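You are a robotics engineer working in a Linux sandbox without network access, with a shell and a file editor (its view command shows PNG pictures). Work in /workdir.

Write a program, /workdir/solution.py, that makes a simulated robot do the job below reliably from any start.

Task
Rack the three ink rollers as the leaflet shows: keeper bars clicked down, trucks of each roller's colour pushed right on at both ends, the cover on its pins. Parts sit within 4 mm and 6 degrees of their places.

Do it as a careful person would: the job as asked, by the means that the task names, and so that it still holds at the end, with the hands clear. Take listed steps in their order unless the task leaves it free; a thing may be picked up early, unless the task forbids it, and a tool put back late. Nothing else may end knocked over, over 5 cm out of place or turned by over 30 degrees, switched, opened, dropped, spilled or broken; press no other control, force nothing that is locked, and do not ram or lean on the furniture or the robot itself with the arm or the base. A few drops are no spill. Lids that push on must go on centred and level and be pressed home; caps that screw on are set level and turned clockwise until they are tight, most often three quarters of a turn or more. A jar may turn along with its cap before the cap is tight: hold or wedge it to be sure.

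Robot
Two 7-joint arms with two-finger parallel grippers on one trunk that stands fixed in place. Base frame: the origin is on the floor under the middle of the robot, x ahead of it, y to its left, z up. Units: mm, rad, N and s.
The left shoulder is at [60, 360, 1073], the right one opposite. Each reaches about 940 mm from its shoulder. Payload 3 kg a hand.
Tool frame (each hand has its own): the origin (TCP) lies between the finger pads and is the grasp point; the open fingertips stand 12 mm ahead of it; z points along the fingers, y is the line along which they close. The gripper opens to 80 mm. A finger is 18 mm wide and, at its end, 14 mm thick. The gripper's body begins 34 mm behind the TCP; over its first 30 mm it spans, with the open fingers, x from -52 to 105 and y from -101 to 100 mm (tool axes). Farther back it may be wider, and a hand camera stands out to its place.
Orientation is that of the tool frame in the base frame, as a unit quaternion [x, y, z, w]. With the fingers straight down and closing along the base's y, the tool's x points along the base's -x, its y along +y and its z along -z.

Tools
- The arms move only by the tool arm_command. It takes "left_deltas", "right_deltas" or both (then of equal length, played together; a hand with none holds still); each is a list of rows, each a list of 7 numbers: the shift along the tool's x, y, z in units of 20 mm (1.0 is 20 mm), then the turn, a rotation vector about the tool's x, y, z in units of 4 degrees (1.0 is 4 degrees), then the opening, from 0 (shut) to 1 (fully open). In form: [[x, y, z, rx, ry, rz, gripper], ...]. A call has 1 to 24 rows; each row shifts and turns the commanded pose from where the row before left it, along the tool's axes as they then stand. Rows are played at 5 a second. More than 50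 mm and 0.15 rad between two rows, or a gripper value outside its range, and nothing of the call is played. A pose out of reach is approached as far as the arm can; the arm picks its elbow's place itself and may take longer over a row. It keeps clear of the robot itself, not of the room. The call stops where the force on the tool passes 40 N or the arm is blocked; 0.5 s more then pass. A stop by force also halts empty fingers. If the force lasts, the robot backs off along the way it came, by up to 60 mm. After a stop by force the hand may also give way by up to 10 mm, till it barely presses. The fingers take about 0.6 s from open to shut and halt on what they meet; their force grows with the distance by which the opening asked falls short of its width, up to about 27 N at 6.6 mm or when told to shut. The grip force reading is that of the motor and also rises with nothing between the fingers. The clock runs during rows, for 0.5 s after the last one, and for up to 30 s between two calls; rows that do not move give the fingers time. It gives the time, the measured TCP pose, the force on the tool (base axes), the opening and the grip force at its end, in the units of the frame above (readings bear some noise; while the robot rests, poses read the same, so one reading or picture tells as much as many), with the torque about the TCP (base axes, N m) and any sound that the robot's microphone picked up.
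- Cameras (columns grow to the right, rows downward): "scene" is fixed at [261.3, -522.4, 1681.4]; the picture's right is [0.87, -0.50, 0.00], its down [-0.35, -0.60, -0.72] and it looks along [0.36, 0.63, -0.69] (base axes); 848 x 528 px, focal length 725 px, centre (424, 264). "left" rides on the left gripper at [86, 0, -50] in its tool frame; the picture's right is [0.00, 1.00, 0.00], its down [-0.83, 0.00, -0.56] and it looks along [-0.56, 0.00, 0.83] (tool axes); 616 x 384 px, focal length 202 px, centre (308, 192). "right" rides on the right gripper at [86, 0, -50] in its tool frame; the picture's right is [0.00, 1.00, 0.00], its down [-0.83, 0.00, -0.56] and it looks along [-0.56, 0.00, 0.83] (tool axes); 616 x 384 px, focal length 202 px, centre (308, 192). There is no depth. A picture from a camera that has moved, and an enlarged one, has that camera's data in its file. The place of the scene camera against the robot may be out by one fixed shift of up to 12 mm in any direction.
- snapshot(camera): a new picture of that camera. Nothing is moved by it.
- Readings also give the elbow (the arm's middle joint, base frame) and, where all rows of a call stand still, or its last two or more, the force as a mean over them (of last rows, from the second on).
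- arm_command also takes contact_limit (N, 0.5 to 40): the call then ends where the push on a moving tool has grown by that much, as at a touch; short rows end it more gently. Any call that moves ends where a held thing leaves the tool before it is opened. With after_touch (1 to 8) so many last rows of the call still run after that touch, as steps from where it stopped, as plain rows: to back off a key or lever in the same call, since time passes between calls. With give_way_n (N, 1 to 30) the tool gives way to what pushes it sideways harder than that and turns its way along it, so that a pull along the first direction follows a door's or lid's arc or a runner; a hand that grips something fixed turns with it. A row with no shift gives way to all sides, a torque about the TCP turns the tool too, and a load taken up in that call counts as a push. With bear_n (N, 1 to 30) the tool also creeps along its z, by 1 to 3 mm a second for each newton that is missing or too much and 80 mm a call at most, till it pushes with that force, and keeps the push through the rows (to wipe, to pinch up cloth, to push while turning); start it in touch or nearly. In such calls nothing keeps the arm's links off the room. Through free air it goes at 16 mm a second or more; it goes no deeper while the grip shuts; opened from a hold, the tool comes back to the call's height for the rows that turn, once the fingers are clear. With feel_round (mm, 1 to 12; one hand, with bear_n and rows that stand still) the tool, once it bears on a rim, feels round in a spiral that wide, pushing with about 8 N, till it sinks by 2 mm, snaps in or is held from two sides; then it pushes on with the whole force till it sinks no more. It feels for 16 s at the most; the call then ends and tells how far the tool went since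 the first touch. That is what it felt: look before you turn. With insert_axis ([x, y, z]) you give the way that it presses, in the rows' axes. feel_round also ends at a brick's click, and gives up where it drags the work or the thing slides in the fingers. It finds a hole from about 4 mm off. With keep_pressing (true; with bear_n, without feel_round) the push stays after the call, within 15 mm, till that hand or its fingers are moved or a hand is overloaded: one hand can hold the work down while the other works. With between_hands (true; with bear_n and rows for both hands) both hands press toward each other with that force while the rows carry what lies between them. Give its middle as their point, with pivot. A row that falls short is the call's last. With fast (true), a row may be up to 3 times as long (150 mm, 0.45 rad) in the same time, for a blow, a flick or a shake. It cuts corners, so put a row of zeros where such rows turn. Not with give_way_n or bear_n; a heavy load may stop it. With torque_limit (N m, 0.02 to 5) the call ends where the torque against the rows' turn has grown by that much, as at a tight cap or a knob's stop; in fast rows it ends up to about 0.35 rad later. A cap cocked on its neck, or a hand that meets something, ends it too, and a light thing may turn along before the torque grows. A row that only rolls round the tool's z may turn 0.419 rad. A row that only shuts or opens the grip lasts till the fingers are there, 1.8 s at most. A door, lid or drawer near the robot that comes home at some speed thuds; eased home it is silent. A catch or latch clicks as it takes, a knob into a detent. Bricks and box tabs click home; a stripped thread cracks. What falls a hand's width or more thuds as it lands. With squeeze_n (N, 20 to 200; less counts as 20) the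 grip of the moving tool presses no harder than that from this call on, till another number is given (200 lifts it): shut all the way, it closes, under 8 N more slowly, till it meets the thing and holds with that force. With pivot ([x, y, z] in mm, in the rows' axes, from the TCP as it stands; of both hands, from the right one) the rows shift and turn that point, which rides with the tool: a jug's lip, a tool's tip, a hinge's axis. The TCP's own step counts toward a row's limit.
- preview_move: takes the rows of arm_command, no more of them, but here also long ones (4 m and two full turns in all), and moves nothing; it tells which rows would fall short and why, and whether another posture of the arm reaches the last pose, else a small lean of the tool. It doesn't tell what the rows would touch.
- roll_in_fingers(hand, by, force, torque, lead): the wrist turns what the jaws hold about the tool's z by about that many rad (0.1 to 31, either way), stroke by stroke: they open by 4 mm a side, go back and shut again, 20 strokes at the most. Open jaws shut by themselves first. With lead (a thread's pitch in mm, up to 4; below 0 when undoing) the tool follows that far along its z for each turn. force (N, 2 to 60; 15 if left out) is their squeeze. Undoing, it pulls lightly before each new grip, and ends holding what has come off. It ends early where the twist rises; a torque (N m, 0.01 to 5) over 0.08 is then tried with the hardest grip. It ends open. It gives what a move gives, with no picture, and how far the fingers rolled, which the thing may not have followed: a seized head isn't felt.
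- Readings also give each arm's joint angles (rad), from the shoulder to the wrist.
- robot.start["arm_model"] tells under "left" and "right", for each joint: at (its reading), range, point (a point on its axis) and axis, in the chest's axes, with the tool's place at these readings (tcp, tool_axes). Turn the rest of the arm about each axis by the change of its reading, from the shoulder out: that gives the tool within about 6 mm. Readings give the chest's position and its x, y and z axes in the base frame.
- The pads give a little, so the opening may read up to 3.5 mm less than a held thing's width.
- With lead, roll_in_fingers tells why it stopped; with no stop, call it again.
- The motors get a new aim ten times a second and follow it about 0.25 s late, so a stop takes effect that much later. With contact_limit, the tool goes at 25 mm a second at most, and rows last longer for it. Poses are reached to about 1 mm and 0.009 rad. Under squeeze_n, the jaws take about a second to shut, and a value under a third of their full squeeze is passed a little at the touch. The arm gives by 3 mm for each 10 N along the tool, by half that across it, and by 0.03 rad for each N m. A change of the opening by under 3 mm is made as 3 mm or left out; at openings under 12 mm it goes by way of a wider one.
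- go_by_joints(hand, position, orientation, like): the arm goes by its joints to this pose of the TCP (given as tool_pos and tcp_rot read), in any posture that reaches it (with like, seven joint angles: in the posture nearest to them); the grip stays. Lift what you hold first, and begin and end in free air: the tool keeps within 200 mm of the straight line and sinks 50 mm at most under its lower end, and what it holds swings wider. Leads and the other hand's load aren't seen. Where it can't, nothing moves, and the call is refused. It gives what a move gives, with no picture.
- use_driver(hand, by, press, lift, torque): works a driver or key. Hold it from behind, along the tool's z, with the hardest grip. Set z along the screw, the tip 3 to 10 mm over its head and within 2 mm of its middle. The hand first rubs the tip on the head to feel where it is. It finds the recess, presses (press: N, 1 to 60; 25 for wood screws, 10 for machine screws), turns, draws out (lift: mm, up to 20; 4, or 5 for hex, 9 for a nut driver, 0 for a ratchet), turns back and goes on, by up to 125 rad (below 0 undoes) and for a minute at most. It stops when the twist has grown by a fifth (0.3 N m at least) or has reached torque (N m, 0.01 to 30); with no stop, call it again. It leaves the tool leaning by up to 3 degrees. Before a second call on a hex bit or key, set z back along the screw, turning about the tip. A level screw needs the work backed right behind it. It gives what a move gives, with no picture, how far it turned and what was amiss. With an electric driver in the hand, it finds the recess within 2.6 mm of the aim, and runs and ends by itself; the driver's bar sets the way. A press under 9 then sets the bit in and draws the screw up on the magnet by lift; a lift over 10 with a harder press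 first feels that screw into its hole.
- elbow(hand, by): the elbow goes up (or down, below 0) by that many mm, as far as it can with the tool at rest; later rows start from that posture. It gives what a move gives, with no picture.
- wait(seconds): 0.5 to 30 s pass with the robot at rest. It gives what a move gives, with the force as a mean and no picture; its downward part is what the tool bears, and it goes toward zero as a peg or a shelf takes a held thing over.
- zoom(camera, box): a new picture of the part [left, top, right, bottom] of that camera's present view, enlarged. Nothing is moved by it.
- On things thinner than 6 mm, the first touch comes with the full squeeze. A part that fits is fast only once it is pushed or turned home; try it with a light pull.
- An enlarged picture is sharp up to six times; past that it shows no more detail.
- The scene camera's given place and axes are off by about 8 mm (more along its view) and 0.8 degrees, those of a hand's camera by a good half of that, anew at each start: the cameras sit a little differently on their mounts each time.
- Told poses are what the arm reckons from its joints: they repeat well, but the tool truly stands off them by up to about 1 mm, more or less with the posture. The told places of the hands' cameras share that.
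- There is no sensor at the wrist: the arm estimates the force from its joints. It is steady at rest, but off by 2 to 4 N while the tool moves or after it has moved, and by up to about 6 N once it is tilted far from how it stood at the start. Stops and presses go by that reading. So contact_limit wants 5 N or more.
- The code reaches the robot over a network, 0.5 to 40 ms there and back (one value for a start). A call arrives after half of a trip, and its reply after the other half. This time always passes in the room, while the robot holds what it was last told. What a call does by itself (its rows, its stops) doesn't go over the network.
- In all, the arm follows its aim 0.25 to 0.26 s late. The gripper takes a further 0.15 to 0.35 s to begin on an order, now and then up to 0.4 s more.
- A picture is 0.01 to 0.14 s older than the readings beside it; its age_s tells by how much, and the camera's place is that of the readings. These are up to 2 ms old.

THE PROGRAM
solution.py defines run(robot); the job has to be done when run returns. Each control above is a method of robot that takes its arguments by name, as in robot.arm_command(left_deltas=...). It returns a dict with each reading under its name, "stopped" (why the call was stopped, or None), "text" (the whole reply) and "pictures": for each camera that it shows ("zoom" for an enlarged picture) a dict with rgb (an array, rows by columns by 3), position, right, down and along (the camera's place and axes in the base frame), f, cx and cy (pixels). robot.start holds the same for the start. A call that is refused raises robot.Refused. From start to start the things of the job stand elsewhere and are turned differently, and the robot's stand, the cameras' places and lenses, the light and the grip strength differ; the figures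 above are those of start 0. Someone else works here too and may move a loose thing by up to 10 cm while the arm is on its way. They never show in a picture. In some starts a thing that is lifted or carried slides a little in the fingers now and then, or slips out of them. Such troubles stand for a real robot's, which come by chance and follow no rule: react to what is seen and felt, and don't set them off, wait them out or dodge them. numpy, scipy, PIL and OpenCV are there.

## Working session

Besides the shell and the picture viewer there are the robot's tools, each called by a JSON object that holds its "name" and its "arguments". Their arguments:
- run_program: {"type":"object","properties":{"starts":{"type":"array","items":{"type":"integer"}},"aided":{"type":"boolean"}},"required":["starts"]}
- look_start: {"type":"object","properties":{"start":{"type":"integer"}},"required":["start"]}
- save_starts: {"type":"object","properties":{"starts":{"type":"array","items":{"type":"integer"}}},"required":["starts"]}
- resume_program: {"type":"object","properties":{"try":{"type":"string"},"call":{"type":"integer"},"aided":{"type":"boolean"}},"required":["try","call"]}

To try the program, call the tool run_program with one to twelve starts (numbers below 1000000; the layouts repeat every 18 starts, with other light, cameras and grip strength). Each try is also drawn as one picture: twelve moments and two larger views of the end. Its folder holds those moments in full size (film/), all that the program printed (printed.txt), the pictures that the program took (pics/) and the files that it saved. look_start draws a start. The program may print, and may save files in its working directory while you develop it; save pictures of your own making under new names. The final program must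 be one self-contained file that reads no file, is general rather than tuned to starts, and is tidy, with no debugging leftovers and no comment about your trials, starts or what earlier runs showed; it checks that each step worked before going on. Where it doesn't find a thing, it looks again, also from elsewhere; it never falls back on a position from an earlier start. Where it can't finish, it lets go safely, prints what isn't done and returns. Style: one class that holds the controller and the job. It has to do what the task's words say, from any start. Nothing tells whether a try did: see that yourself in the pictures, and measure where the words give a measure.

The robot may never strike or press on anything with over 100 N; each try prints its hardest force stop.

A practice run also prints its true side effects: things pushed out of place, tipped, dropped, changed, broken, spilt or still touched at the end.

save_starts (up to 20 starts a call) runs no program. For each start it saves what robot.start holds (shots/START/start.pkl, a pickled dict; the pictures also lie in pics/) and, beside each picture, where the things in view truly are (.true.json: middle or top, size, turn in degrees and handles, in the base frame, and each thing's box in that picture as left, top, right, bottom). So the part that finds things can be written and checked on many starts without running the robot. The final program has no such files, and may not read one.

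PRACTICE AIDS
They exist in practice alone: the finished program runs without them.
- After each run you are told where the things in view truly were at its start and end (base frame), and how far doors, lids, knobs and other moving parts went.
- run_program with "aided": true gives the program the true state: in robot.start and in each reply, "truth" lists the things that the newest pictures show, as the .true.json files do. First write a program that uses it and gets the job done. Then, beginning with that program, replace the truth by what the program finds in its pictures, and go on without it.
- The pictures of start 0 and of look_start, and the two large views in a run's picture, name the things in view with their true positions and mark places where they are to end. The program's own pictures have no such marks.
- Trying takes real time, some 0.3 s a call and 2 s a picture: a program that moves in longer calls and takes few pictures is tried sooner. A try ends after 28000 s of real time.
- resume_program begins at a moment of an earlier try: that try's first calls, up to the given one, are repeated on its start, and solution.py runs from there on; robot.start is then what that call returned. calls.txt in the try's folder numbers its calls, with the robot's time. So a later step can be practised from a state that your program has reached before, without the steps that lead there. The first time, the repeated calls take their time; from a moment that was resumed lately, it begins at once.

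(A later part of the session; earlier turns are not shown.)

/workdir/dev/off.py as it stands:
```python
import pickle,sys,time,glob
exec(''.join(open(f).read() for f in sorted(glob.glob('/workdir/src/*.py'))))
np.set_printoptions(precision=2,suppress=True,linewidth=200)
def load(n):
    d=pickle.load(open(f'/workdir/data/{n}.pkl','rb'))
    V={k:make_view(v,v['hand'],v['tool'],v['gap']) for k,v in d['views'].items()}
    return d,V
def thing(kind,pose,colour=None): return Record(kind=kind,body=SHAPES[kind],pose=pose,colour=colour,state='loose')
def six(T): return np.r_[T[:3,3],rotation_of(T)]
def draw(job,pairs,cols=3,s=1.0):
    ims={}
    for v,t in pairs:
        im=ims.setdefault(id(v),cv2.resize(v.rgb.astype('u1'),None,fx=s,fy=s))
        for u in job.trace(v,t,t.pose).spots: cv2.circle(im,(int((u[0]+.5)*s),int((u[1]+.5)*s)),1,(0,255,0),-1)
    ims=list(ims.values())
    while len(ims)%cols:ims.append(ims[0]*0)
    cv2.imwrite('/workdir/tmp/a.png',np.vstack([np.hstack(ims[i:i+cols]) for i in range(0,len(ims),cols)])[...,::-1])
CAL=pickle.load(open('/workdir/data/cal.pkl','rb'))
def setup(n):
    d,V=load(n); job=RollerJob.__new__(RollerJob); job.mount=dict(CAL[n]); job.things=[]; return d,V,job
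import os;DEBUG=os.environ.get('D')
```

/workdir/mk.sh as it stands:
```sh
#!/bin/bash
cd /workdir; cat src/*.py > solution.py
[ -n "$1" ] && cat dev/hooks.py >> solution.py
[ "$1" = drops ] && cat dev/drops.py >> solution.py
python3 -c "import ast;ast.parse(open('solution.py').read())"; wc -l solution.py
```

View /workdir/tmp/a.png

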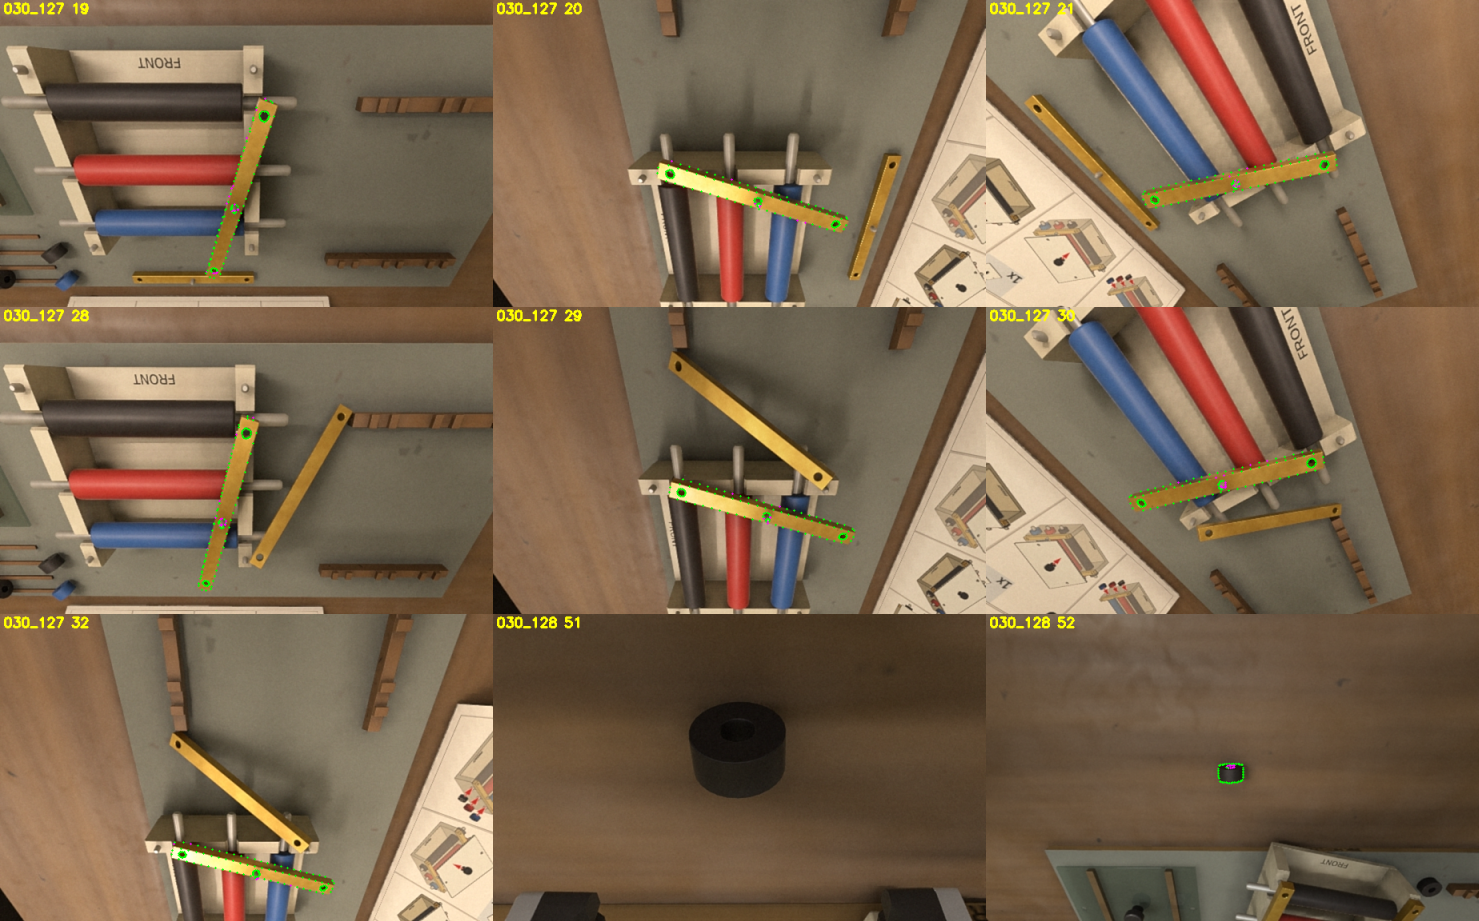

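```bash
cd /workdir && export OMP_NUM_THREADS=1 && ./mk.sh && wc -l solution.py src/*.py && (python3 dev/t6.py $(seq 18 26) > tmp/r1.txt 2>&1 & python3 dev/t6.py $(seq 27 35) > tmp/r2.txt 2>&1; wait; cat tmp/r1.txt tmp/r2.txt | cut -c1-220 | head -80)
```

```text
1722 solution.py
  1722 solution.py
   285 src/a_geom.py
   289 src/b_see.py
   627 src/c_class.py
   521 src/d_job.py
  3444 total
[ WARN:0@78.443] global loadsave.cpp:1063 imwrite_ Unsupported depth image for selected encoder is fallbacked to CV_8U.
18 [ 0.46 -1.43  0.02 -0.    0.    0.02] 0.85 [230.46  13.81  -7.4    0.3  -60.14   0.54] ['black', 'red', 'blue'] 0.2
    9.2 12 0  | brass bar e0.7 z[1.   0.03 0.  ] [168.45  36.18   6.65]
19 [ 0.63 -2.4  -0.34 -0.01  0.01  0.23] 1.0 [227.52  -0.55  -5.95  -0.08 -60.07   0.12] ['black', 'red', 'blue'] 0.1
    8.4 12 0  |
20 [ 1.24 -0.11  0.31  0.02 -0.01 -0.22] 1.0 [224.48  -8.62  -5.08  -0.96 -60.27  -2.02] ['black', 'red', 'blue'] 0.1
    4.4 12 0  |
21 [ 1.21 -0.12  0.31 -0.01 -0.02  0.14] 1.0 [228.21  -1.06  -4.44   0.02 -60.18   0.04] ['black', 'red', 'blue'] 0.1
    12.0 12 0  | brass bar e2.2 z[-0.99 -0.11 -0.01] [137.87  32.76   6.97]
22 [-0.58 -1.55  0.05 -0.    0.01  0.56] 1.0 [227.5    1.19  -5.61   0.07 -60.06   0.4 ] ['black', 'red', 'blue'] 0.1
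    10.4 12 0  | brass bar e1.1 z[1.   0.06 0.  ] [187.84  54.9    6.77]
23 [-1.2  -0.75 -0.54  0.02  0.02 -0.13] 1.0 [222.53  21.67  -6.65   0.61 -60.     0.96] ['black', 'red', 'blue'] 0.1
    8.0 12 0  |
24 [ 2.96 -0.15  0.31 -0.01 -0.03  0.21] 1.0 [228.53 -73.61  -4.06  -0.39 -60.16  -0.66] ['black', 'red', 'blue'] 0.2
    9.7 12 0  |
25 [-0.66 -1.86 -0.14 -0.    0.01  0.2 ] 0.95 [228.85 -19.81  -6.19   0.25 -59.96   0.52] ['black', 'red', 'blue'] 0.1
    8.9 12 0  | brass bar e1.6 z[-0.96  0.29 -0.  ] [177.96  80.59   6.29]
26 [ 0.17 -1.1  -0.29  0.    0.01  0.13] 1.0 [219.2    8.49  -6.24  -0.16 -60.1   -0.36] ['black', 'red', 'blue'] 0.1
    6.1 12 0  |
[ WARN:0@70.333] global loadsave.cpp:1063 imwrite_ Unsupported depth image for selected encoder is fallbacked to CV_8U.
27 [ 0.96  0.36 -0.29  0.01  0.    0.13] 1.0 [227.75   0.56  -5.96   0.09 -60.17   0.02] ['black', 'red', 'blue'] 0.2
    6.7 12 0  |
28 [ 0.96  0.35 -0.21  0.01 -0.    0.06] 1.0 [225.48 -27.67  -5.9    0.15 -60.08   0.18] ['black', 'red', 'blue'] 0.1
    7.4 12 0  |
29 [-0.39  0.17 -0.65  0.02  0.02  0.04] 1.0 [223.03 -17.4   -6.8    0.75 -59.99   1.21] ['black', 'red', 'blue'] 0.1
    7.9 12 0  | brass bar e1.0 z[1.   0.04 0.  ] [127.22  69.46   6.14]
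30 [ 0.86 -0.3  -0.09  0.   -0.    0.07] 1.0 [224.81  11.8   -5.93   0.46 -60.1    0.87] ['black', 'red', 'blue'] 0.1
    9.1 12 0  |
31 [-0.03 -0.6  -0.29  0.01  0.01  0.19] 1.0 [228.08  -0.44  -6.07  -0.02 -60.02   0.17] ['black', 'red', 'blue'] 0.1
    6.2 12 0  | brass bar e0.8 z[-0.99  0.11 -0.01] [162.15  34.26   6.23]
32 [ 2.01 -1.19  0.02 -0.01 -0.01  0.18] 1.0 [222.2    8.37  -5.45  -0.3  -60.12  -0.52] ['black', 'red', 'blue'] 0.1
    8.1 12 0  |
33 [-1.07 -2.74 -0.5   0.01  0.02  0.11] 1.0 [225.93 -20.    -6.56   0.55 -60.1    1.05] ['black', 'red', 'blue'] 0.1
    5.2 12 0  |
34 [ 0.5   1.34 -0.3   0.02  0.   -0.19] 1.0 [225.68 -27.47  -6.13   0.15 -60.17   0.12] ['black', 'red', 'blue'] 0.1
    7.0 12 0  | brass bar e0.9 z[ 0.98 -0.19  0.  ] [133.5   12.66   6.34]
35 [ 0.22 -0.61 -0.34  0.    0.01  0.16] 1.0 [221.75   3.87  -6.19  -0.03 -60.     0.11] ['black', 'red', 'blue'] 0.1
    11.6 12 0  | brass bar e1.2 z[1.   0.01 0.  ] [116.05  20.96   6.23] brass bar e1.1 z[0.99 0.1  0.  ] [169.1   67.47   6.07]
```

```bash
cd /workdir && cat src/a_geom.py src/b_see.py
```

```text
"""Rack three ink rollers as the leaflet shows, with two arms and their hand cameras.

Poses are 4 x 4 matrices in the base frame. Lengths are in mm, angles in degrees.
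Things are found by colour, measured by fitting their edges, and taken with a grasp
that is clear and in reach both where they lie and where they are to go.
"""
from contextlib import suppress
from functools import lru_cache
from itertools import permutations, product
from types import SimpleNamespace as Record

import cv2
import numpy as np
from numpy.linalg import inv, norm
from scipy.linalg import eigh
from scipy.ndimage import maximum_filter1d
from scipy.spatial.transform import Rotation


# ---------------------------------------------------------------- poses

def shift(x=0.0, y=0.0, z=0.0):
    pose = np.eye(4)
    pose[:3, 3] = x, y, z
    return pose


def turn(x=0.0, y=0.0, z=0.0):
    pose = np.eye(4)
    pose[:3, :3] = cv2.Rodrigues(np.radians([x, y, z], dtype=float))[0]
    return pose


def carry(pose, points):
    return np.asarray(points, float) @ pose[:3, :3].T + pose[:3, 3]


def rotation_of(pose):
    return np.degrees(cv2.Rodrigues(pose[:3, :3])[0].ravel())


def distance(a, b):
    return norm(a[:3, 3] - b[:3, 3])


def close(a, b, length, degrees):
    return distance(a, b) < length and norm(rotation_of(inv(a) @ b)) < degrees


def angle(a, b):
    return np.degrees(np.arccos(np.clip(np.dot(a, b) / norm(a) / norm(b), -1, 1)))


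def blend(start, end, share):
    pose = start @ turn(*share * rotation_of(inv(start) @ end))
    pose[:3, 3] = (1 - share) * start[:3, 3] + share * end[:3, 3]
    return pose


def nudged(pose, change):
    """The pose shifted by the first three numbers, and turned about its own origin by the last three."""
    moved = turn(*change[3:]) @ pose
    moved[:3, 3] = pose[:3, 3] + change[:3]
    return moved


def doubt(spread, axes=np.eye(4)):
    """How far a pose may be off along and about the axes of another, as six independent nudges."""
    return np.kron(np.eye(2), axes[:3, :3]) * spread


UP = np.array([0.0, 0.0, 1.0])
DOWN = turn(y=180)  # fingers down, camera on the robot's side
FLIP = turn(z=180)


# ---------------------------------------------------------------- shapes

def block(low, high):
    """A box, as (centre, half sizes, mask of the round axes)."""
    return np.add(high, low) / 2, np.abs(np.subtract(high, low)) / 2, np.zeros(3)


def rod(axis, centre, radius, length):
    along = np.eye(3)[axis]
    return np.array(centre, float), along * length / 2 + (1 - along) * radius, 1 - along


def line(start, end, step=6.0):
    """Samples of a straight edge, as rows of point and direction."""
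    span = np.subtract(end, start, dtype=float)
    count = max(2, int(norm(span) / step))
    points = start + np.linspace(0, 1, count + 2)[1:-1, None] * span
    return np.hstack([points, np.tile(span / norm(span), (count, 1))])


def ring(axis, centre, radius, count=24):
    first, second = np.delete(np.eye(3), axis, 0)
    phase = np.linspace(0, 2 * np.pi, count, endpoint=False)[:, None]
    return np.hstack([centre + radius * (first * np.cos(phase) + second * np.sin(phase)),
                      second * np.cos(phase) - first * np.sin(phase)])


def corners(solid):
    centre, half, round_axes = solid
    if round_axes.any():
        axis = round_axes.argmin()
        return np.vstack([ring(axis, centre + side * half * (1 - round_axes), half[axis - 1])[:, :3]
                          for side in (-1, 1)])
    return centre + half * np.array(list(product((-1, 1), repeat=3)))


def frame(solid, step):
    points = corners(solid)
    return [line(points[i], points[i | bit], step) for i in range(8) for bit in (1, 2, 4) if not i & bit]


def skin(solid, step):
    """Points that cover the surface of a solid."""
    centre, half, round_axes = solid
    grid = np.array(list(product(*(np.linspace(-1, 1, int(2 * h / step) + 2) for h in half))))
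    grid = grid[np.abs(grid).max(1) == 1]
    return centre + half * grid / np.maximum(norm(grid * round_axes, axis=1, keepdims=True), 1) ** round_axes


def surface(body, pose, step=6):
    return carry(pose, np.vstack([skin(solid, step) for solid in body.solids]))


def shape(solids, edges=(), painted=1, marks=None):
    """A rigid body. The first `painted` solids bear its colour; `marks` are pairs of points that look unlike."""
    centres, halves, rounds = map(np.array, zip(*solids))
    points = np.vstack([corners(solid) for solid in solids])
    return Record(solids=solids, centres=centres, halves=halves, rounds=rounds, points=points, marks=marks,
                  radii=np.where(rounds.any(1), (halves * rounds).max(1), 1e4), low=points.min(0), high=points.max(0),
                  edges=np.vstack([np.zeros((0, 6)), *edges]), painted=[corners(s) for s in solids[:painted]])


def outline(body, eye):
    """The edges that a body shows to this eye, with the contours of its rods."""
    points, sight = body.edges[:, :3], eye - body.edges[:, :3]
    sight /= norm(sight, axis=1, keepdims=True)
    plain = np.abs((sight * body.edges[:, 3:]).sum(1)) < 0.9
    if body.rounds[0, 2]:  # the near rim of a round end doesn't show from the side
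        facing = sight[:, 1] * np.sign(points[:, 1])
        rim = (norm(points[:, ::2], axis=1) > 10) & ((sight * points)[:, ::2].sum(1) > 0)
        plain &= ~rim | (facing < 0) | (facing > 0.45)
    edges = [body.edges[plain]]
    for centre, half, round_axes in body.solids:
        if round_axes.any():
            along, radius = 1 - round_axes, (half * round_axes).max()
            away = (eye - centre) * round_axes
            if norm(away) > 2 * radius:
                lean = radius / norm(away)
                away /= norm(away)
                for side in (-1, 1):
                    middle = centre + radius * (lean * away + side * np.sqrt(1 - lean ** 2) * np.cross(along, away))
                    edges.append(line(middle - half * along, middle + half * along, np.sqrt(half @ along) / 1.5))
    return np.vstack(edges)


def hides(body, points, eye, margin):
    """Which of the points the body, grown by the margin, hides from the eye (all in its frame)."""
    start = points[:, None] - body.centres
    ray = (eye - points)[:, None] + 1e-9
    one, other = (-body.halves - margin - start) / ray, (body.halves + margin - start) / ray
    enter, leave = np.minimum(one, other).max(2), np.maximum(one, other).min(2)
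    a = (body.rounds * ray * ray).sum(2) + 1e-12
    b = (body.rounds * ray * start).sum(2)
    room = b * b - a * ((body.rounds * start * start).sum(2) - (body.radii + margin / 2) ** 2)
    root = np.sqrt(np.maximum(room, 0))
    enter, leave = np.maximum(enter, (-b - root) / a), np.minimum(leave, (-b + root) / a)
    return (np.maximum(enter, 0) < np.minimum(leave, 1)).any(1)


def gaps(body, points):
    """How far each of the points (in the body's frame) is outside the body."""
    offset = np.abs(points[:, None] - body.centres)
    flat = offset - body.halves
    radial = norm(offset * body.rounds, axis=2, keepdims=True) - body.radii[:, None]
    outside = np.concatenate([np.where(body.rounds > 0, -1e4, flat), radial], axis=2)
    return (norm(np.maximum(outside, 0), axis=2) + np.minimum(outside.max(2), 0)).min(1)


def pin(x, y, foot):
    """The solid and the edges of a locating pin."""
    return rod(2, (x, y, foot + 3), 3, 6), ring(2, (x, y, foot + 9), 1.5, 8)


def rack_shape():
    solids, edges, pins = [block((-92, -90.5, 0), (92, 90.5, 12))], [], []
    profile = [(-92, 12), (-92, 66)]
    for x in (-56, 0, 56):
        profile += [(x - 7.25, 66), (x - 5.25, 63), (x - 5.25, 51), (x + 5.25, 51), (x + 5.25, 63), (x + 7.25, 66)]
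    profile += [(92, 66), (92, 12)]
    for side in (-1, 1):
        inner, outer = 76.5 * side, 90.5 * side
        solids.append(block((-92, inner, 0), (92, outer, 51)))
        for low, high in ((-92, -61.25), (-50.75, -5.25), (5.25, 50.75), (61.25, 92)):
            solids += [block((low, inner, 0), (high, outer, 63)), block((low + 2, inner, 0), (high - 2, outer, 66))]
        edges += [line((a[0], y, a[1]), (b[0], y, b[1]), 5)
                  for y in (inner, outer) for a, b in zip(profile, profile[1:])]
        edges += [line((x, inner, z), (x, outer, z), 4) for x, z in profile[1:-1]]
        edges.append(line((92 * side, -76.5, 12), (92 * side, 76.5, 12), 10))
        pins += [pin(x, 83.5 * side, 66) for x in (-78, 78)]
    return shape(solids + [solid for solid, _ in pins], edges + [tip for _, tip in pins], len(solids))


def roller_shape():
    solids = [rod(1, (0, 0, 0), 13.9, 150)] + [rod(1, (0, y, 0), 4.9, 39) for y in (-94.5, 94.5)]
    return shape(solids, [ring(1, (0, side * y, 0), radius, count) for side in (-1, 1)
                          for y, radius, count in ((74.8, 13.7, 40), (75, 4.9, 32), (118, 3.4, 12))])


def truck_shape():
    return shape([rod(1, (0, 0, 0), 13.9, 13.8)], [ring(1, (0, y, 0), radius, count)
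                                                   for y in (-6.9, 6.9) for radius, count in ((13.8, 48), (5.1, 20))])


def bar_shape():
    body, (post, tip) = block((-7, -88, 0), (7, 88, 12)), pin(0, 0, 12)
    holes = [ring(2, (0, y, z), 3.5, 16) for y in (-78, 78) for z in (0, 12)]
    on_post = np.array(list(product((0,), (-2, -1, 0, 1, 2), (15, 16.5, 18, 19.5))))
    beside = on_post + 9 * np.outer(np.sign(on_post[:, 1] + 0.5), (0, 1, 0))
    return shape([body, post], frame(body, 8) + holes + [tip, ring(2, (0, 0, 12), 3, 10)], 1, (on_post, beside))


def cover_shape():
    plate = block((-80.2, -95.2, 0), (80.2, 95.2, 3))
    rim = corners(plate)[[1, 3, 7, 5, 1]]
    edges = [line(a, b, 5) for a, b in zip(rim, rim[1:])]
    border = np.vstack(edges)[:, :3]
    edges += [ring(2, (0, y, 3), 4, 16) for y in (-83.5, 83.5)] + [ring(2, (0, 0, z), 13.6, 32) for z in (16, 28)]
    return shape([rod(2, (0, 0, 22), 13.8, 12), rod(2, (0, 0, 9.5), 9, 13), plate], edges, 2,
                 (0.95 * border, 1.05 * border))


def board_shape():
    plate = block((-155, -390, -12), (155, 390, 0))
    rim = corners(plate)[[1, 3, 7, 5, 1]]
    rails = [block((x - 2.75, -350, 0), (x + 2.75, -200, 4)) for x in (62, 88.4, 115, 141.3)]
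    rails += [block((x - 8, 184, 0), (x + 8, 364, 22)) for x in (-90, 90)]
    rails += [block((-120, y - 5, 0), (10, y + 5, 8)) for y in (-335, -225)]
    return shape([plate] + rails, [line(a, b, 12) for a, b in zip(rim, rim[1:])])


def leaflet_shape():
    """The page, with x up along it from its lower edge and z toward the reader."""
    page = block((0, -210, -3), (300, 210, 0))
    rim = corners(page)[[1, 3, 7, 5, 1]]
    return shape([page], [line(a, b, 12) for a, b in zip(rim, rim[1:])])


SHAPES = {"rack": rack_shape(), "roller": roller_shape(), "truck": truck_shape(), "bar": bar_shape(),
          "cover": cover_shape(), "board": board_shape(), "leaflet": leaflet_shape()}
GROUND = shape([block((-155, -390, -100), (155, 390, 0)), block((-1000, -1000, -100), (1000, 1000, -12))])


def finger_solids(gap):
    return [block((-width, side * (gap / 2 + inner), back), (width, side * (gap / 2 + outer), front))
            for side in (-1, 1)
            for width, inner, outer, back, front in ((9, 0, 14.3, -6, 10.5), (10, 7, 21, -15, -6),
                                                     (10.5, 11, 27, -34, -15))]


PALM = block((-22, -101, -112), (22, 101, -34))


def hand_shape(gap):
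    """The fingers and the palm as the hand's own camera sees them."""
    edges = [((8.7, 1.5, 9.97), (8.7, 8, 9.97)), ((8.98, 9.35, 7), (8.98, 9.35, -6)),
             ((8.98, 14.28, 7), (8.98, 14.28, -6)), ((9.11, 9, -5.84), (9.11, 13.5, -5.84)),
             ((9, 7.96, -5.84), (-7, 7.96, -5.84)), ((-7.8, 1.5, -5.8), (-7.8, 7, -5.8))]
    return shape(finger_solids(gap) + [PALM],
                 [line(*(np.add(edge, (0, gap / 2, 0)) * (1, side, 1)), 1.0) for edge in edges for side in (-1, 1)])


@lru_cache
def hand_skin(gap):
    """Points all over the hand, and the room that each of them wants."""
    fingers = np.vstack([skin(solid, 4) for solid in finger_solids(gap)])
    body = np.vstack([skin(PALM, 8), skin(block((-53, -25, -86), (-22, 25, -45)), 8),
                      skin(block((76, -15, -88), (112, 15, -50)), 8), skin(block((22, -6, -102), (76, 6, -72)), 8),
                      skin(block((-46, -46, -260), (46, 46, -112)), 23)])
    return np.vstack([fingers, body]), np.r_[np.full(len(fingers), 1.0), np.full(len(body), 2.5)]


# ---------------------------------------------------------------- pictures

MOUNT = shift(86.2, 0, -50.4) @ turn(z=90) @ turn(x=-34.2)  # a hand camera in its tool's frame
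DRAWS = np.random.default_rng(0).normal(size=(1500, 6)) * np.linspace(0, 1.2, 1500)[:, None] ** 0.25


def make_view(picture, hand, tool, gap):
    rgb = np.asarray(picture["rgb"], np.float32)
    return Record(hand=hand, tool=tool, gap=gap, fingers=Record(body=hand_shape(gap), pose=tool), rgb=rgb, f=picture["f"],
                  centre=np.array([picture["cx"], picture["cy"]]) - 0.5, limits=np.array(rgb.shape[1::-1]),
                  tones=cv2.GaussianBlur(16 * np.sqrt(rgb + 4), (0, 0), 0.8))


def pixels(view, points):
    """Where points, given in the camera's frame, are in the picture."""
    return view.centre + view.f * points[..., :2] / np.maximum(points[..., 2:], 1.0)


def sample(image, spots):
    spots = spots.astype(np.float32)
    return cv2.remap(image, spots[..., 0], spots[..., 1], cv2.INTER_LINEAR, borderMode=cv2.BORDER_REPLICATE)


def edge_profiles(view, spots, normals, reach):
    """The contrast across each expected edge, at offsets of half a pixel out to the reach."""
    offsets = np.arange(-reach - 0.5, reach + 0.6, 0.5)
    across = spots[:, None] + offsets[:, None] * normals[:, None]
    along = (normals[:, ::-1] * (-1, 1))[:, None]
    tones = sum(sample(view.tones, across + step * along) for step in (-2, 0, 2)) / 3
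    return offsets[1:-1], norm(tones[:, 2:] - tones[:, :-2], axis=2)


def nearest_edges(offsets, contrast, width):
    """The offset and the contrast of the likeliest edge in each profile."""
    middle = contrast[:, 1:-1]
    peaks = (middle >= contrast[:, :-2]) & (middle > contrast[:, 2:]) & (middle > 2.0)
    merit = peaks * np.minimum(middle, 12) * np.exp(-0.5 * (offsets[1:-1] / width[:, None]) ** 2)
    rows, best = np.arange(len(merit)), merit.argmax(1) + 1
    before, peak, after = (contrast[rows, best + step] for step in (-1, 0, 1))
    found = offsets[best] + 0.25 * (before - after) / np.minimum(before - 2 * peak + after, -1e-6)
    seen = merit.max(1) > 0.01
    return np.where(seen, found, 0), seen * peak


def contrast_along(traces, offsets):
    """The contrast along the traced edges at these offsets, which is low where an edge does run that way."""
    splits = np.split(offsets, np.cumsum([len(t.spots) for t in traces]))
    return np.concatenate([edge_profiles(t.view, t.spots + offset[:, None] * t.normals, t.normals[:, ::-1] * (-1, 1),
                                         0)[1][:, 0] for t, offset in zip(traces, splits)])


# Mean and scatter of log(R / G), log(B / G) and log(G), all taken against the board's grey.
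PAINTS = (("grey", (-0.005, 0.015, -0.1), (0.018, 0.025, 0.28)), ("grey", (0, -0.015, -0.9), (0.02, 0.04, 0.3)),
          ("wood", (0.19, -0.15, -0.4), (0.05, 0.08, 0.5)), ("wood", (0.27, -0.38, -1.2), (0.05, 0.08, 0.3)),
          ("pale", (0.05, -0.04, 0.42), (0.03, 0.04, 0.22)), ("pale", (0.01, 0.06, 0.5), (0.03, 0.04, 0.22)),
          ("black", (0.038, 0.08, -0.4), (0.018, 0.025, 0.25)), ("black", (0.062, 0.04, -0.85), (0.02, 0.035, 0.25)),
          ("black", (0.075, -0.01, -1.5), (0.03, 0.05, 0.35)), ("black", (0.17, -0.09, -1.65), (0.035, 0.07, 0.27)),
          ("green", (-0.08, -0.04, -0.35), (0.03, 0.03, 0.3)), ("brass", (0.23, -0.74, -0.05), (0.06, 0.12, 0.3)),
          ("red", (0.95, -0.04, -0.65), (0.2, 0.1, 0.55)), ("blue", (-0.36, 0.5, -0.45), (0.1, 0.1, 0.45)))
INKS = ("black", "red", "blue")


def shade(rgb, low, high):
    """The typical colour of the pixels between two percentiles of brightness."""
    light = rgb.sum(2)
    return np.median(rgb[(light >= np.percentile(light, low)) & (light <= np.percentile(light, high))], 0)


def paint_map(view, grey):
    """For each pixel, the name of the nearest paint."""
    red, green, blue = np.log((cv2.GaussianBlur(view.rgb, (0, 0), 1.3) + 4) / (grey + 4)).transpose(2, 0, 1)
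    tint = np.dstack([red - green, blue - green, green])
    misfit = [(((tint - mean) / scatter) ** 2).sum(2) / 2 + np.log(scatter).sum() for _, mean, scatter in PAINTS]
    return np.array([name for name, _, _ in PAINTS])[np.argmin(misfit, 0)]


def ink_order(panel):
    """The three inks in the order in which a drawing's rows show them, or None if one is missing."""
    red, green, blue = np.log((panel + 4) / (np.percentile(panel, 90, axis=(0, 1)) + 4)).transpose(2, 0, 1)
    masks = {"red": red - green > 0.5, "blue": blue - red > 0.5, "black": np.max([red, green, blue], 0) < -0.8}
    rows = {}
    for ink, mask in masks.items():
        count, _, stats, centres = cv2.connectedComponentsWithStats(
            cv2.morphologyEx(mask.astype(np.uint8), cv2.MORPH_OPEN, np.ones((3, 3))))
        if count < 2 or stats[1:, 4].max() < 60:
            return None
        rows[ink] = centres[1 + stats[1:, 4].argmax(), 1]
    return sorted(INKS, key=rows.get)


def fill(size, outlines):
    """A mask of the convex hulls of these sets of pixels."""
    mask = np.zeros(size, np.uint8)
    for spots in outlines:
        cv2.fillConvexPoly(mask, cv2.convexHull(np.rint(8 * np.clip(spots, -5000, 5000)).astype(np.int32)), 1, shift=3)
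    return mask


def centroid(spots):
    moments = cv2.moments(cv2.convexHull(spots.astype(np.float32)))
    return np.array([moments["m10"], moments["m01"]]) / max(moments["m00"], 1e-6)


def best_match(evidence, outlines, rim):
    """How well a silhouette matches the evidence (up to 1.5) at its best place, and the shift to there."""
    corner = np.vstack(outlines).min(0) - rim - 1
    inside = fill(np.ceil(np.vstack(outlines).max(0) - corner + rim + 2).astype(int)[::-1],
                  [spots - corner for spots in outlines])
    around = cv2.dilate(inside, np.ones((2 * rim + 1,) * 2)) - inside
    template = (inside / inside.sum() - 0.5 * around / around.sum()).astype(np.float32)
    _, score, _, place = cv2.minMaxLoc(cv2.filter2D(evidence, -1, template, borderType=cv2.BORDER_CONSTANT))
    return score, place - np.array(template.shape[::-1]) // 2 - corner


def headings(rest, first, last, step):
    return [turn(z=yaw) @ rest for yaw in range(first, last, step)]


# The ways a thing can rest on a level top. One pose of each group is tried against its edges.
RESTS = {"roller": [headings(shift(z=14), 0, 180, 4)],
         "truck": [headings(shift(z=14), yaw, yaw + 30, 10) for yaw in range(0, 180, 30)] + [[shift(z=7) @ turn(x=90)]],
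         "bar": [headings(shift(z=height) @ turn(y=roll) @ shift(z=-6), 0, 180, 3)
                 for roll, height in ((0, 6), (90, 7), (-90, 7), (180, 6))],
         "cover": [[turn(z=yaw)] for yaw in range(0, 180, 10)]}
PARTS = [("roller", ink) for ink in INKS] + [("cover", "black"), ("bar", "brass")] + [("truck", ink) for ink in INKS]


def make_thing(kind, colour, pose, state="loose"):
    return Record(kind=kind, colour=colour, pose=pose, state=state, body=SHAPES[kind])


def clearance(things, points, most):
    """How near the points come to any of the things, if that is less than the most."""
    for thing in things:
        local = carry(inv(thing.pose), points)
        near = np.maximum(thing.body.low - local, local - thing.body.high).max(1) < most
        most = gaps(thing.body, local[near]).min(initial=most)
    return most


def without(things, thing):
    return [other for other in things if other is not thing]


BENCH = 750.0  # a bench's usual height, where the search for the rack begins
SPREADS = {"roller": (2.5, 2.5, 0.8, 0.7, 0.7, 2), "truck": (1.2, 1.2, 1, 2, 2, 10),
           "bar": (2, 2, 1, 0.5, 0.5, 1.5), "cover": (2, 2, 3, 0.5, 0.5, 4)}
# The scores of a fit that leaves no doubt, of one to act on, and of the poorest that counts as a sighting.
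SURE, FAIR = 0.65, 0.5
LEAST = {"roller": 0.35, "truck": 0.45, "bar": 0.3, "cover": 0.4}


# ---------------------------------------------------------------- grasps

GRAZE = -1.5  # the least spare room with which a grasp is still tried, by touch
TIP = 12.0  # how far the fingertips stand ahead of the tool's origin
ACROSS = turn(z=-90) @ DOWN  # closing along a thing's x, with the camera toward its +y


def grasp(pose, opening, width, cost, final, snug=0.0):
    """A tool pose in a thing's frame, met from `snug` higher up its z. A `final` one can seat the thing."""
    return Record(pose=pose, opening=opening, width=width, cost=cost, final=final, snug=snug)


def truck_grasps():
    """Over the rim, with the fingers kept back from the face that leads, or over the two faces."""
    grasps = [grasp(shift(z=4.5) @ DOWN, 26, 14, 8, False)]
    for pitch, side in product((0, 8, 16, 24, 30, 36, 43, 50, 65, 80, 90), (1, -1)):
        depth, tilt = min(4.5 + pitch / 10, 6), np.radians(pitch)
        offset = 9 * np.cos(tilt) + (TIP - depth) * np.sin(tilt) - 4.2
        pose = shift(y=side * offset) @ ACROSS @ turn(y=-side * pitch) @ shift(z=-depth)
        grasps.append(grasp(pose, 38, 27.6, pitch / 5, side > 0 and pitch < 30))
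    return grasps


def bar_grasps():
    """By the pin, with a corner of the fingers on the bar's top, or by the body beside the pin."""
    grasps = [grasp(shift(side * corner, 0, 12 + out) @ DOWN @ turn(y=side * pitch) @ shift(9 * side, 0, -TIP),
                    22, 6, cost, pitch < 45, 3.0)
              for pitch, corner, out, cost in ((0, 9, 0, 0), (6, 8.5, 0, 2), (12, 7, 0, 4), (20, 5, 0, 7), (80, -2.8, 0, 3),
                                               (90, -4.5, 0, 5), (100, -5, 2.1, 20)) for side in (1, -1)]
    for roll, y, camera, pitch, slack in product((0, 90, 180), (-18, 18), (np.eye(4), FLIP), (0, 20), (12, 5)):
        width = 12 if roll == 90 else 14
        pose = shift(0, y, 6) @ turn(y=roll) @ shift(z=9 + pitch / 8) @ ACROSS @ camera @ turn(y=pitch)
        grasps.append(grasp(pose, width + slack, width, 14 - slack + pitch / 4, False))
    return grasps


GRASPS = {"truck": truck_grasps(), "bar": bar_grasps(),
          "roller": [grasp(ACROSS @ turn(y=pitch) @ shift(z=-depth), 44, 27.8, depth + abs(pitch), True)
                     for pitch in (0, 12, -12, 25, -25) for depth in (0, 3)],
          "cover": [grasp(shift(z=20) @ turn(z=yaw) @ ACROSS @ turn(y=pitch), 48, 27.2, yaw / 10 + abs(pitch), True)
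                    for pitch in (0, 12, -12) for yaw in (0, 90)]}
# Shut fingertips at a point, with their ends or, if they lean, with their lower edge.
SHUT_TIPS = [grasp(DOWN @ turn(y=pitch) @ shift(9 * np.sign(pitch), 0, -TIP), 0, 0, 0, False)
             for pitch in (0, 15, -15, 30, -30, 45, -45)]
ASTRIDE = grasp(shift(y=32) @ ACROSS, 16, 0, 0, False)  # beyond a seated truck, a finger on each side of its shaft
# How far a thing may sit off its grasp, along and about the tool's axes.
PLAY = {"truck": (2, 0.3, 2, 0.5, 4, 0.7), "roller": (2, 0.3, 2, 0.5, 2, 0.5),
        "bar": (1.5, 0.3, 1.5, 1, 4, 2), "cover": (1.5, 0.3, 2, 1, 2, 4)}
# How far before its seat a thing is lined up, and for how much of the way it may catch on something.
ENTRY = {"roller": (28, 20), "bar": (12, 8), "truck": (33, 12), "cover": (12, 8)}
# The ways to put a thing down on the table, each with its cost. A tilted thing drops on to its foot when let go.
# A bar that has to stay on its side doesn't point its pin away from the robot: from there it can't be righted.
PUTS = {"roller": [(0, turn(z=yaw)) for yaw in (0, 90, 180, 270)],
        "cover": [(0, turn(z=yaw)) for yaw in (0, 180)],
        "truck": [(abs(tilt), turn(z=yaw) @ turn(x=tilt)) for tilt in (0, 8, -8, 16, -16) for yaw in (90, 270)]
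        + [(70, turn(z=yaw) @ turn(x=face)) for face in (90, -90) for yaw in (0, 90, 180, 270)],
        "bar": [(abs(tilt) / 3, turn(z=yaw) @ turn(y=tilt)) for tilt in (0, 20, -20, 35, -35) for yaw in (0, 90, 180, 270)]
        + [(70 + abs(yaw) / 9, turn(z=yaw) @ turn(y=-90) @ end) for yaw in (0, 90, -90) for end in (np.eye(4), FLIP)]
        + [(140, turn(z=yaw) @ turn(y=180)) for yaw in (90, 270)]}


def spun(kind, pose):
    """The pose, and those that a round thing looks the same in when it is rolled about its axis."""
    spins = [0]
    if kind in ("roller", "truck"):
        spins = (0, 8, -8, 16, -16, 25, -25, 34, -34, 43, -43) if abs(pose[2, 1]) < 0.7 else range(0, 360, 15)
    return [pose @ turn(y=spin) for spin in spins]


def twins(kind, pose):
    """The poses in which a thing looks the same as in this one."""
    return spun(kind, pose) + spun(kind, pose @ FLIP)


def lean(pose):
    """The turn that takes straight down to the tool's z."""
    axis = np.cross(-UP, pose[:3, 2])
    return axis / (norm(axis) + 1e-9) * angle(-UP, pose[:3, 2])


def backed(pose, length):
    """The tool pose drawn back as steeply as it can go in the plane of its fingers."""
    way = UP - pose[2, 1] * pose[:3, 1]
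    return shift(*way / norm(way) * length) @ pose


def steps(start, end, step):
    count = max(distance(start, end) / step, norm(rotation_of(inv(start) @ end)) / min(8, step), 1)
    return [blend(start, end, share) for share in np.linspace(0, 1, int(np.ceil(count)) + 1)[1:]]


def cube(centre, half):
    return centre + np.array(half) * np.array(list(product((-1, 1), repeat=3)))


def bounds(body, pose, margin):
    return carry(pose, cube((body.low + body.high) / 2, (body.high - body.low) / 2 + margin))


def around(pose, reach, step):
    """Poses shifted about this one on a level grid, the nearest first."""
    grid = product(*(range(-r, r + 1, step) for r in reach))
    return [shift(*pose[:3, :3] @ (x, y, 0)) @ pose for x, y in sorted(grid, key=norm)]


# ---------------------------------------------------------------- the job

HANDS = ("left", "right")
PARK = {"left": shift(380, 450, BENCH + 280) @ DOWN, "right": shift(380, -450, BENCH + 280) @ DOWN}
LOOKOUTS = ((520, 180), (500, 0), (520, 380), (400, 150), (640, 200))
# Places to look down on, in the board's frame: first the board itself, then the table round it.
SWEEP = ((10, 270), (60, 0), (20, -250), (110, -200), (-80, -120), (-240, -250), (-240, 0), (-240, 250),
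         (0, 460), (190, 340), (0, -460), (190, -340))
# Tool places over the rack (x, y, z, yaw, opening) from which a camera is measured.
STATIONS = {"left": ((0, 0, 170, 0, 80), (0, 40, 140, -90, 30), (0, 0, 170, -170, 80)),
            "right": ((-70, -80, 170, 0, 80), (-20, -100, 140, 90, 30))}
# Free places on the table in front of the board, in the board's frame.
SPOTS = {"truck": [(-255, y) for y in (-130, -40, -220, 50, -310, 140)] + [(-335, y) for y in (-130, -40, -220, 50)],
         "other": [(-255, y) for y in (320, 230, 410, 140, 50, -130, -310)]}
# Sideways corrections for a thing that has caught on the way to its seat.
RETRIES = ((0, 0), (0, 0), (0, 1.3), (0, -1.3), (1.3, 0), (-1.3, 0))


def task_list(order):
    """The leaflet's steps, each with its part, its seat in the rack's frame, and the way that it goes in."""
    slots = list(zip(order, (-56, 0, 56)))
    sides = (("left", np.eye(4)), ("right", FLIP))
    tasks = [(f"the {ink} roller", "roller", ink, shift(x, 0, 56)) for ink, x in slots]
    tasks += [(f"the {side} keeper bar", "bar", "brass", facing @ shift(0, 83.5, 66) @ turn(z=90))
              for side, facing in sides]
    tasks += [(f"the {side} {ink} truck", "truck", ink, shift(x, 0, 56) @ facing @ shift(y=97.5))
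              for side, facing in sides for ink, x in slots]
    tasks.append(("the cover", "cover", "black", shift(z=78)))
    return [Record(name=name, kind=kind, colour=colour, seat=seat, thing=None, done=False, tries=0,
                   way=-seat[:3, 1 if kind == "truck" else 2]) for name, kind, colour, seat in tasks]
```

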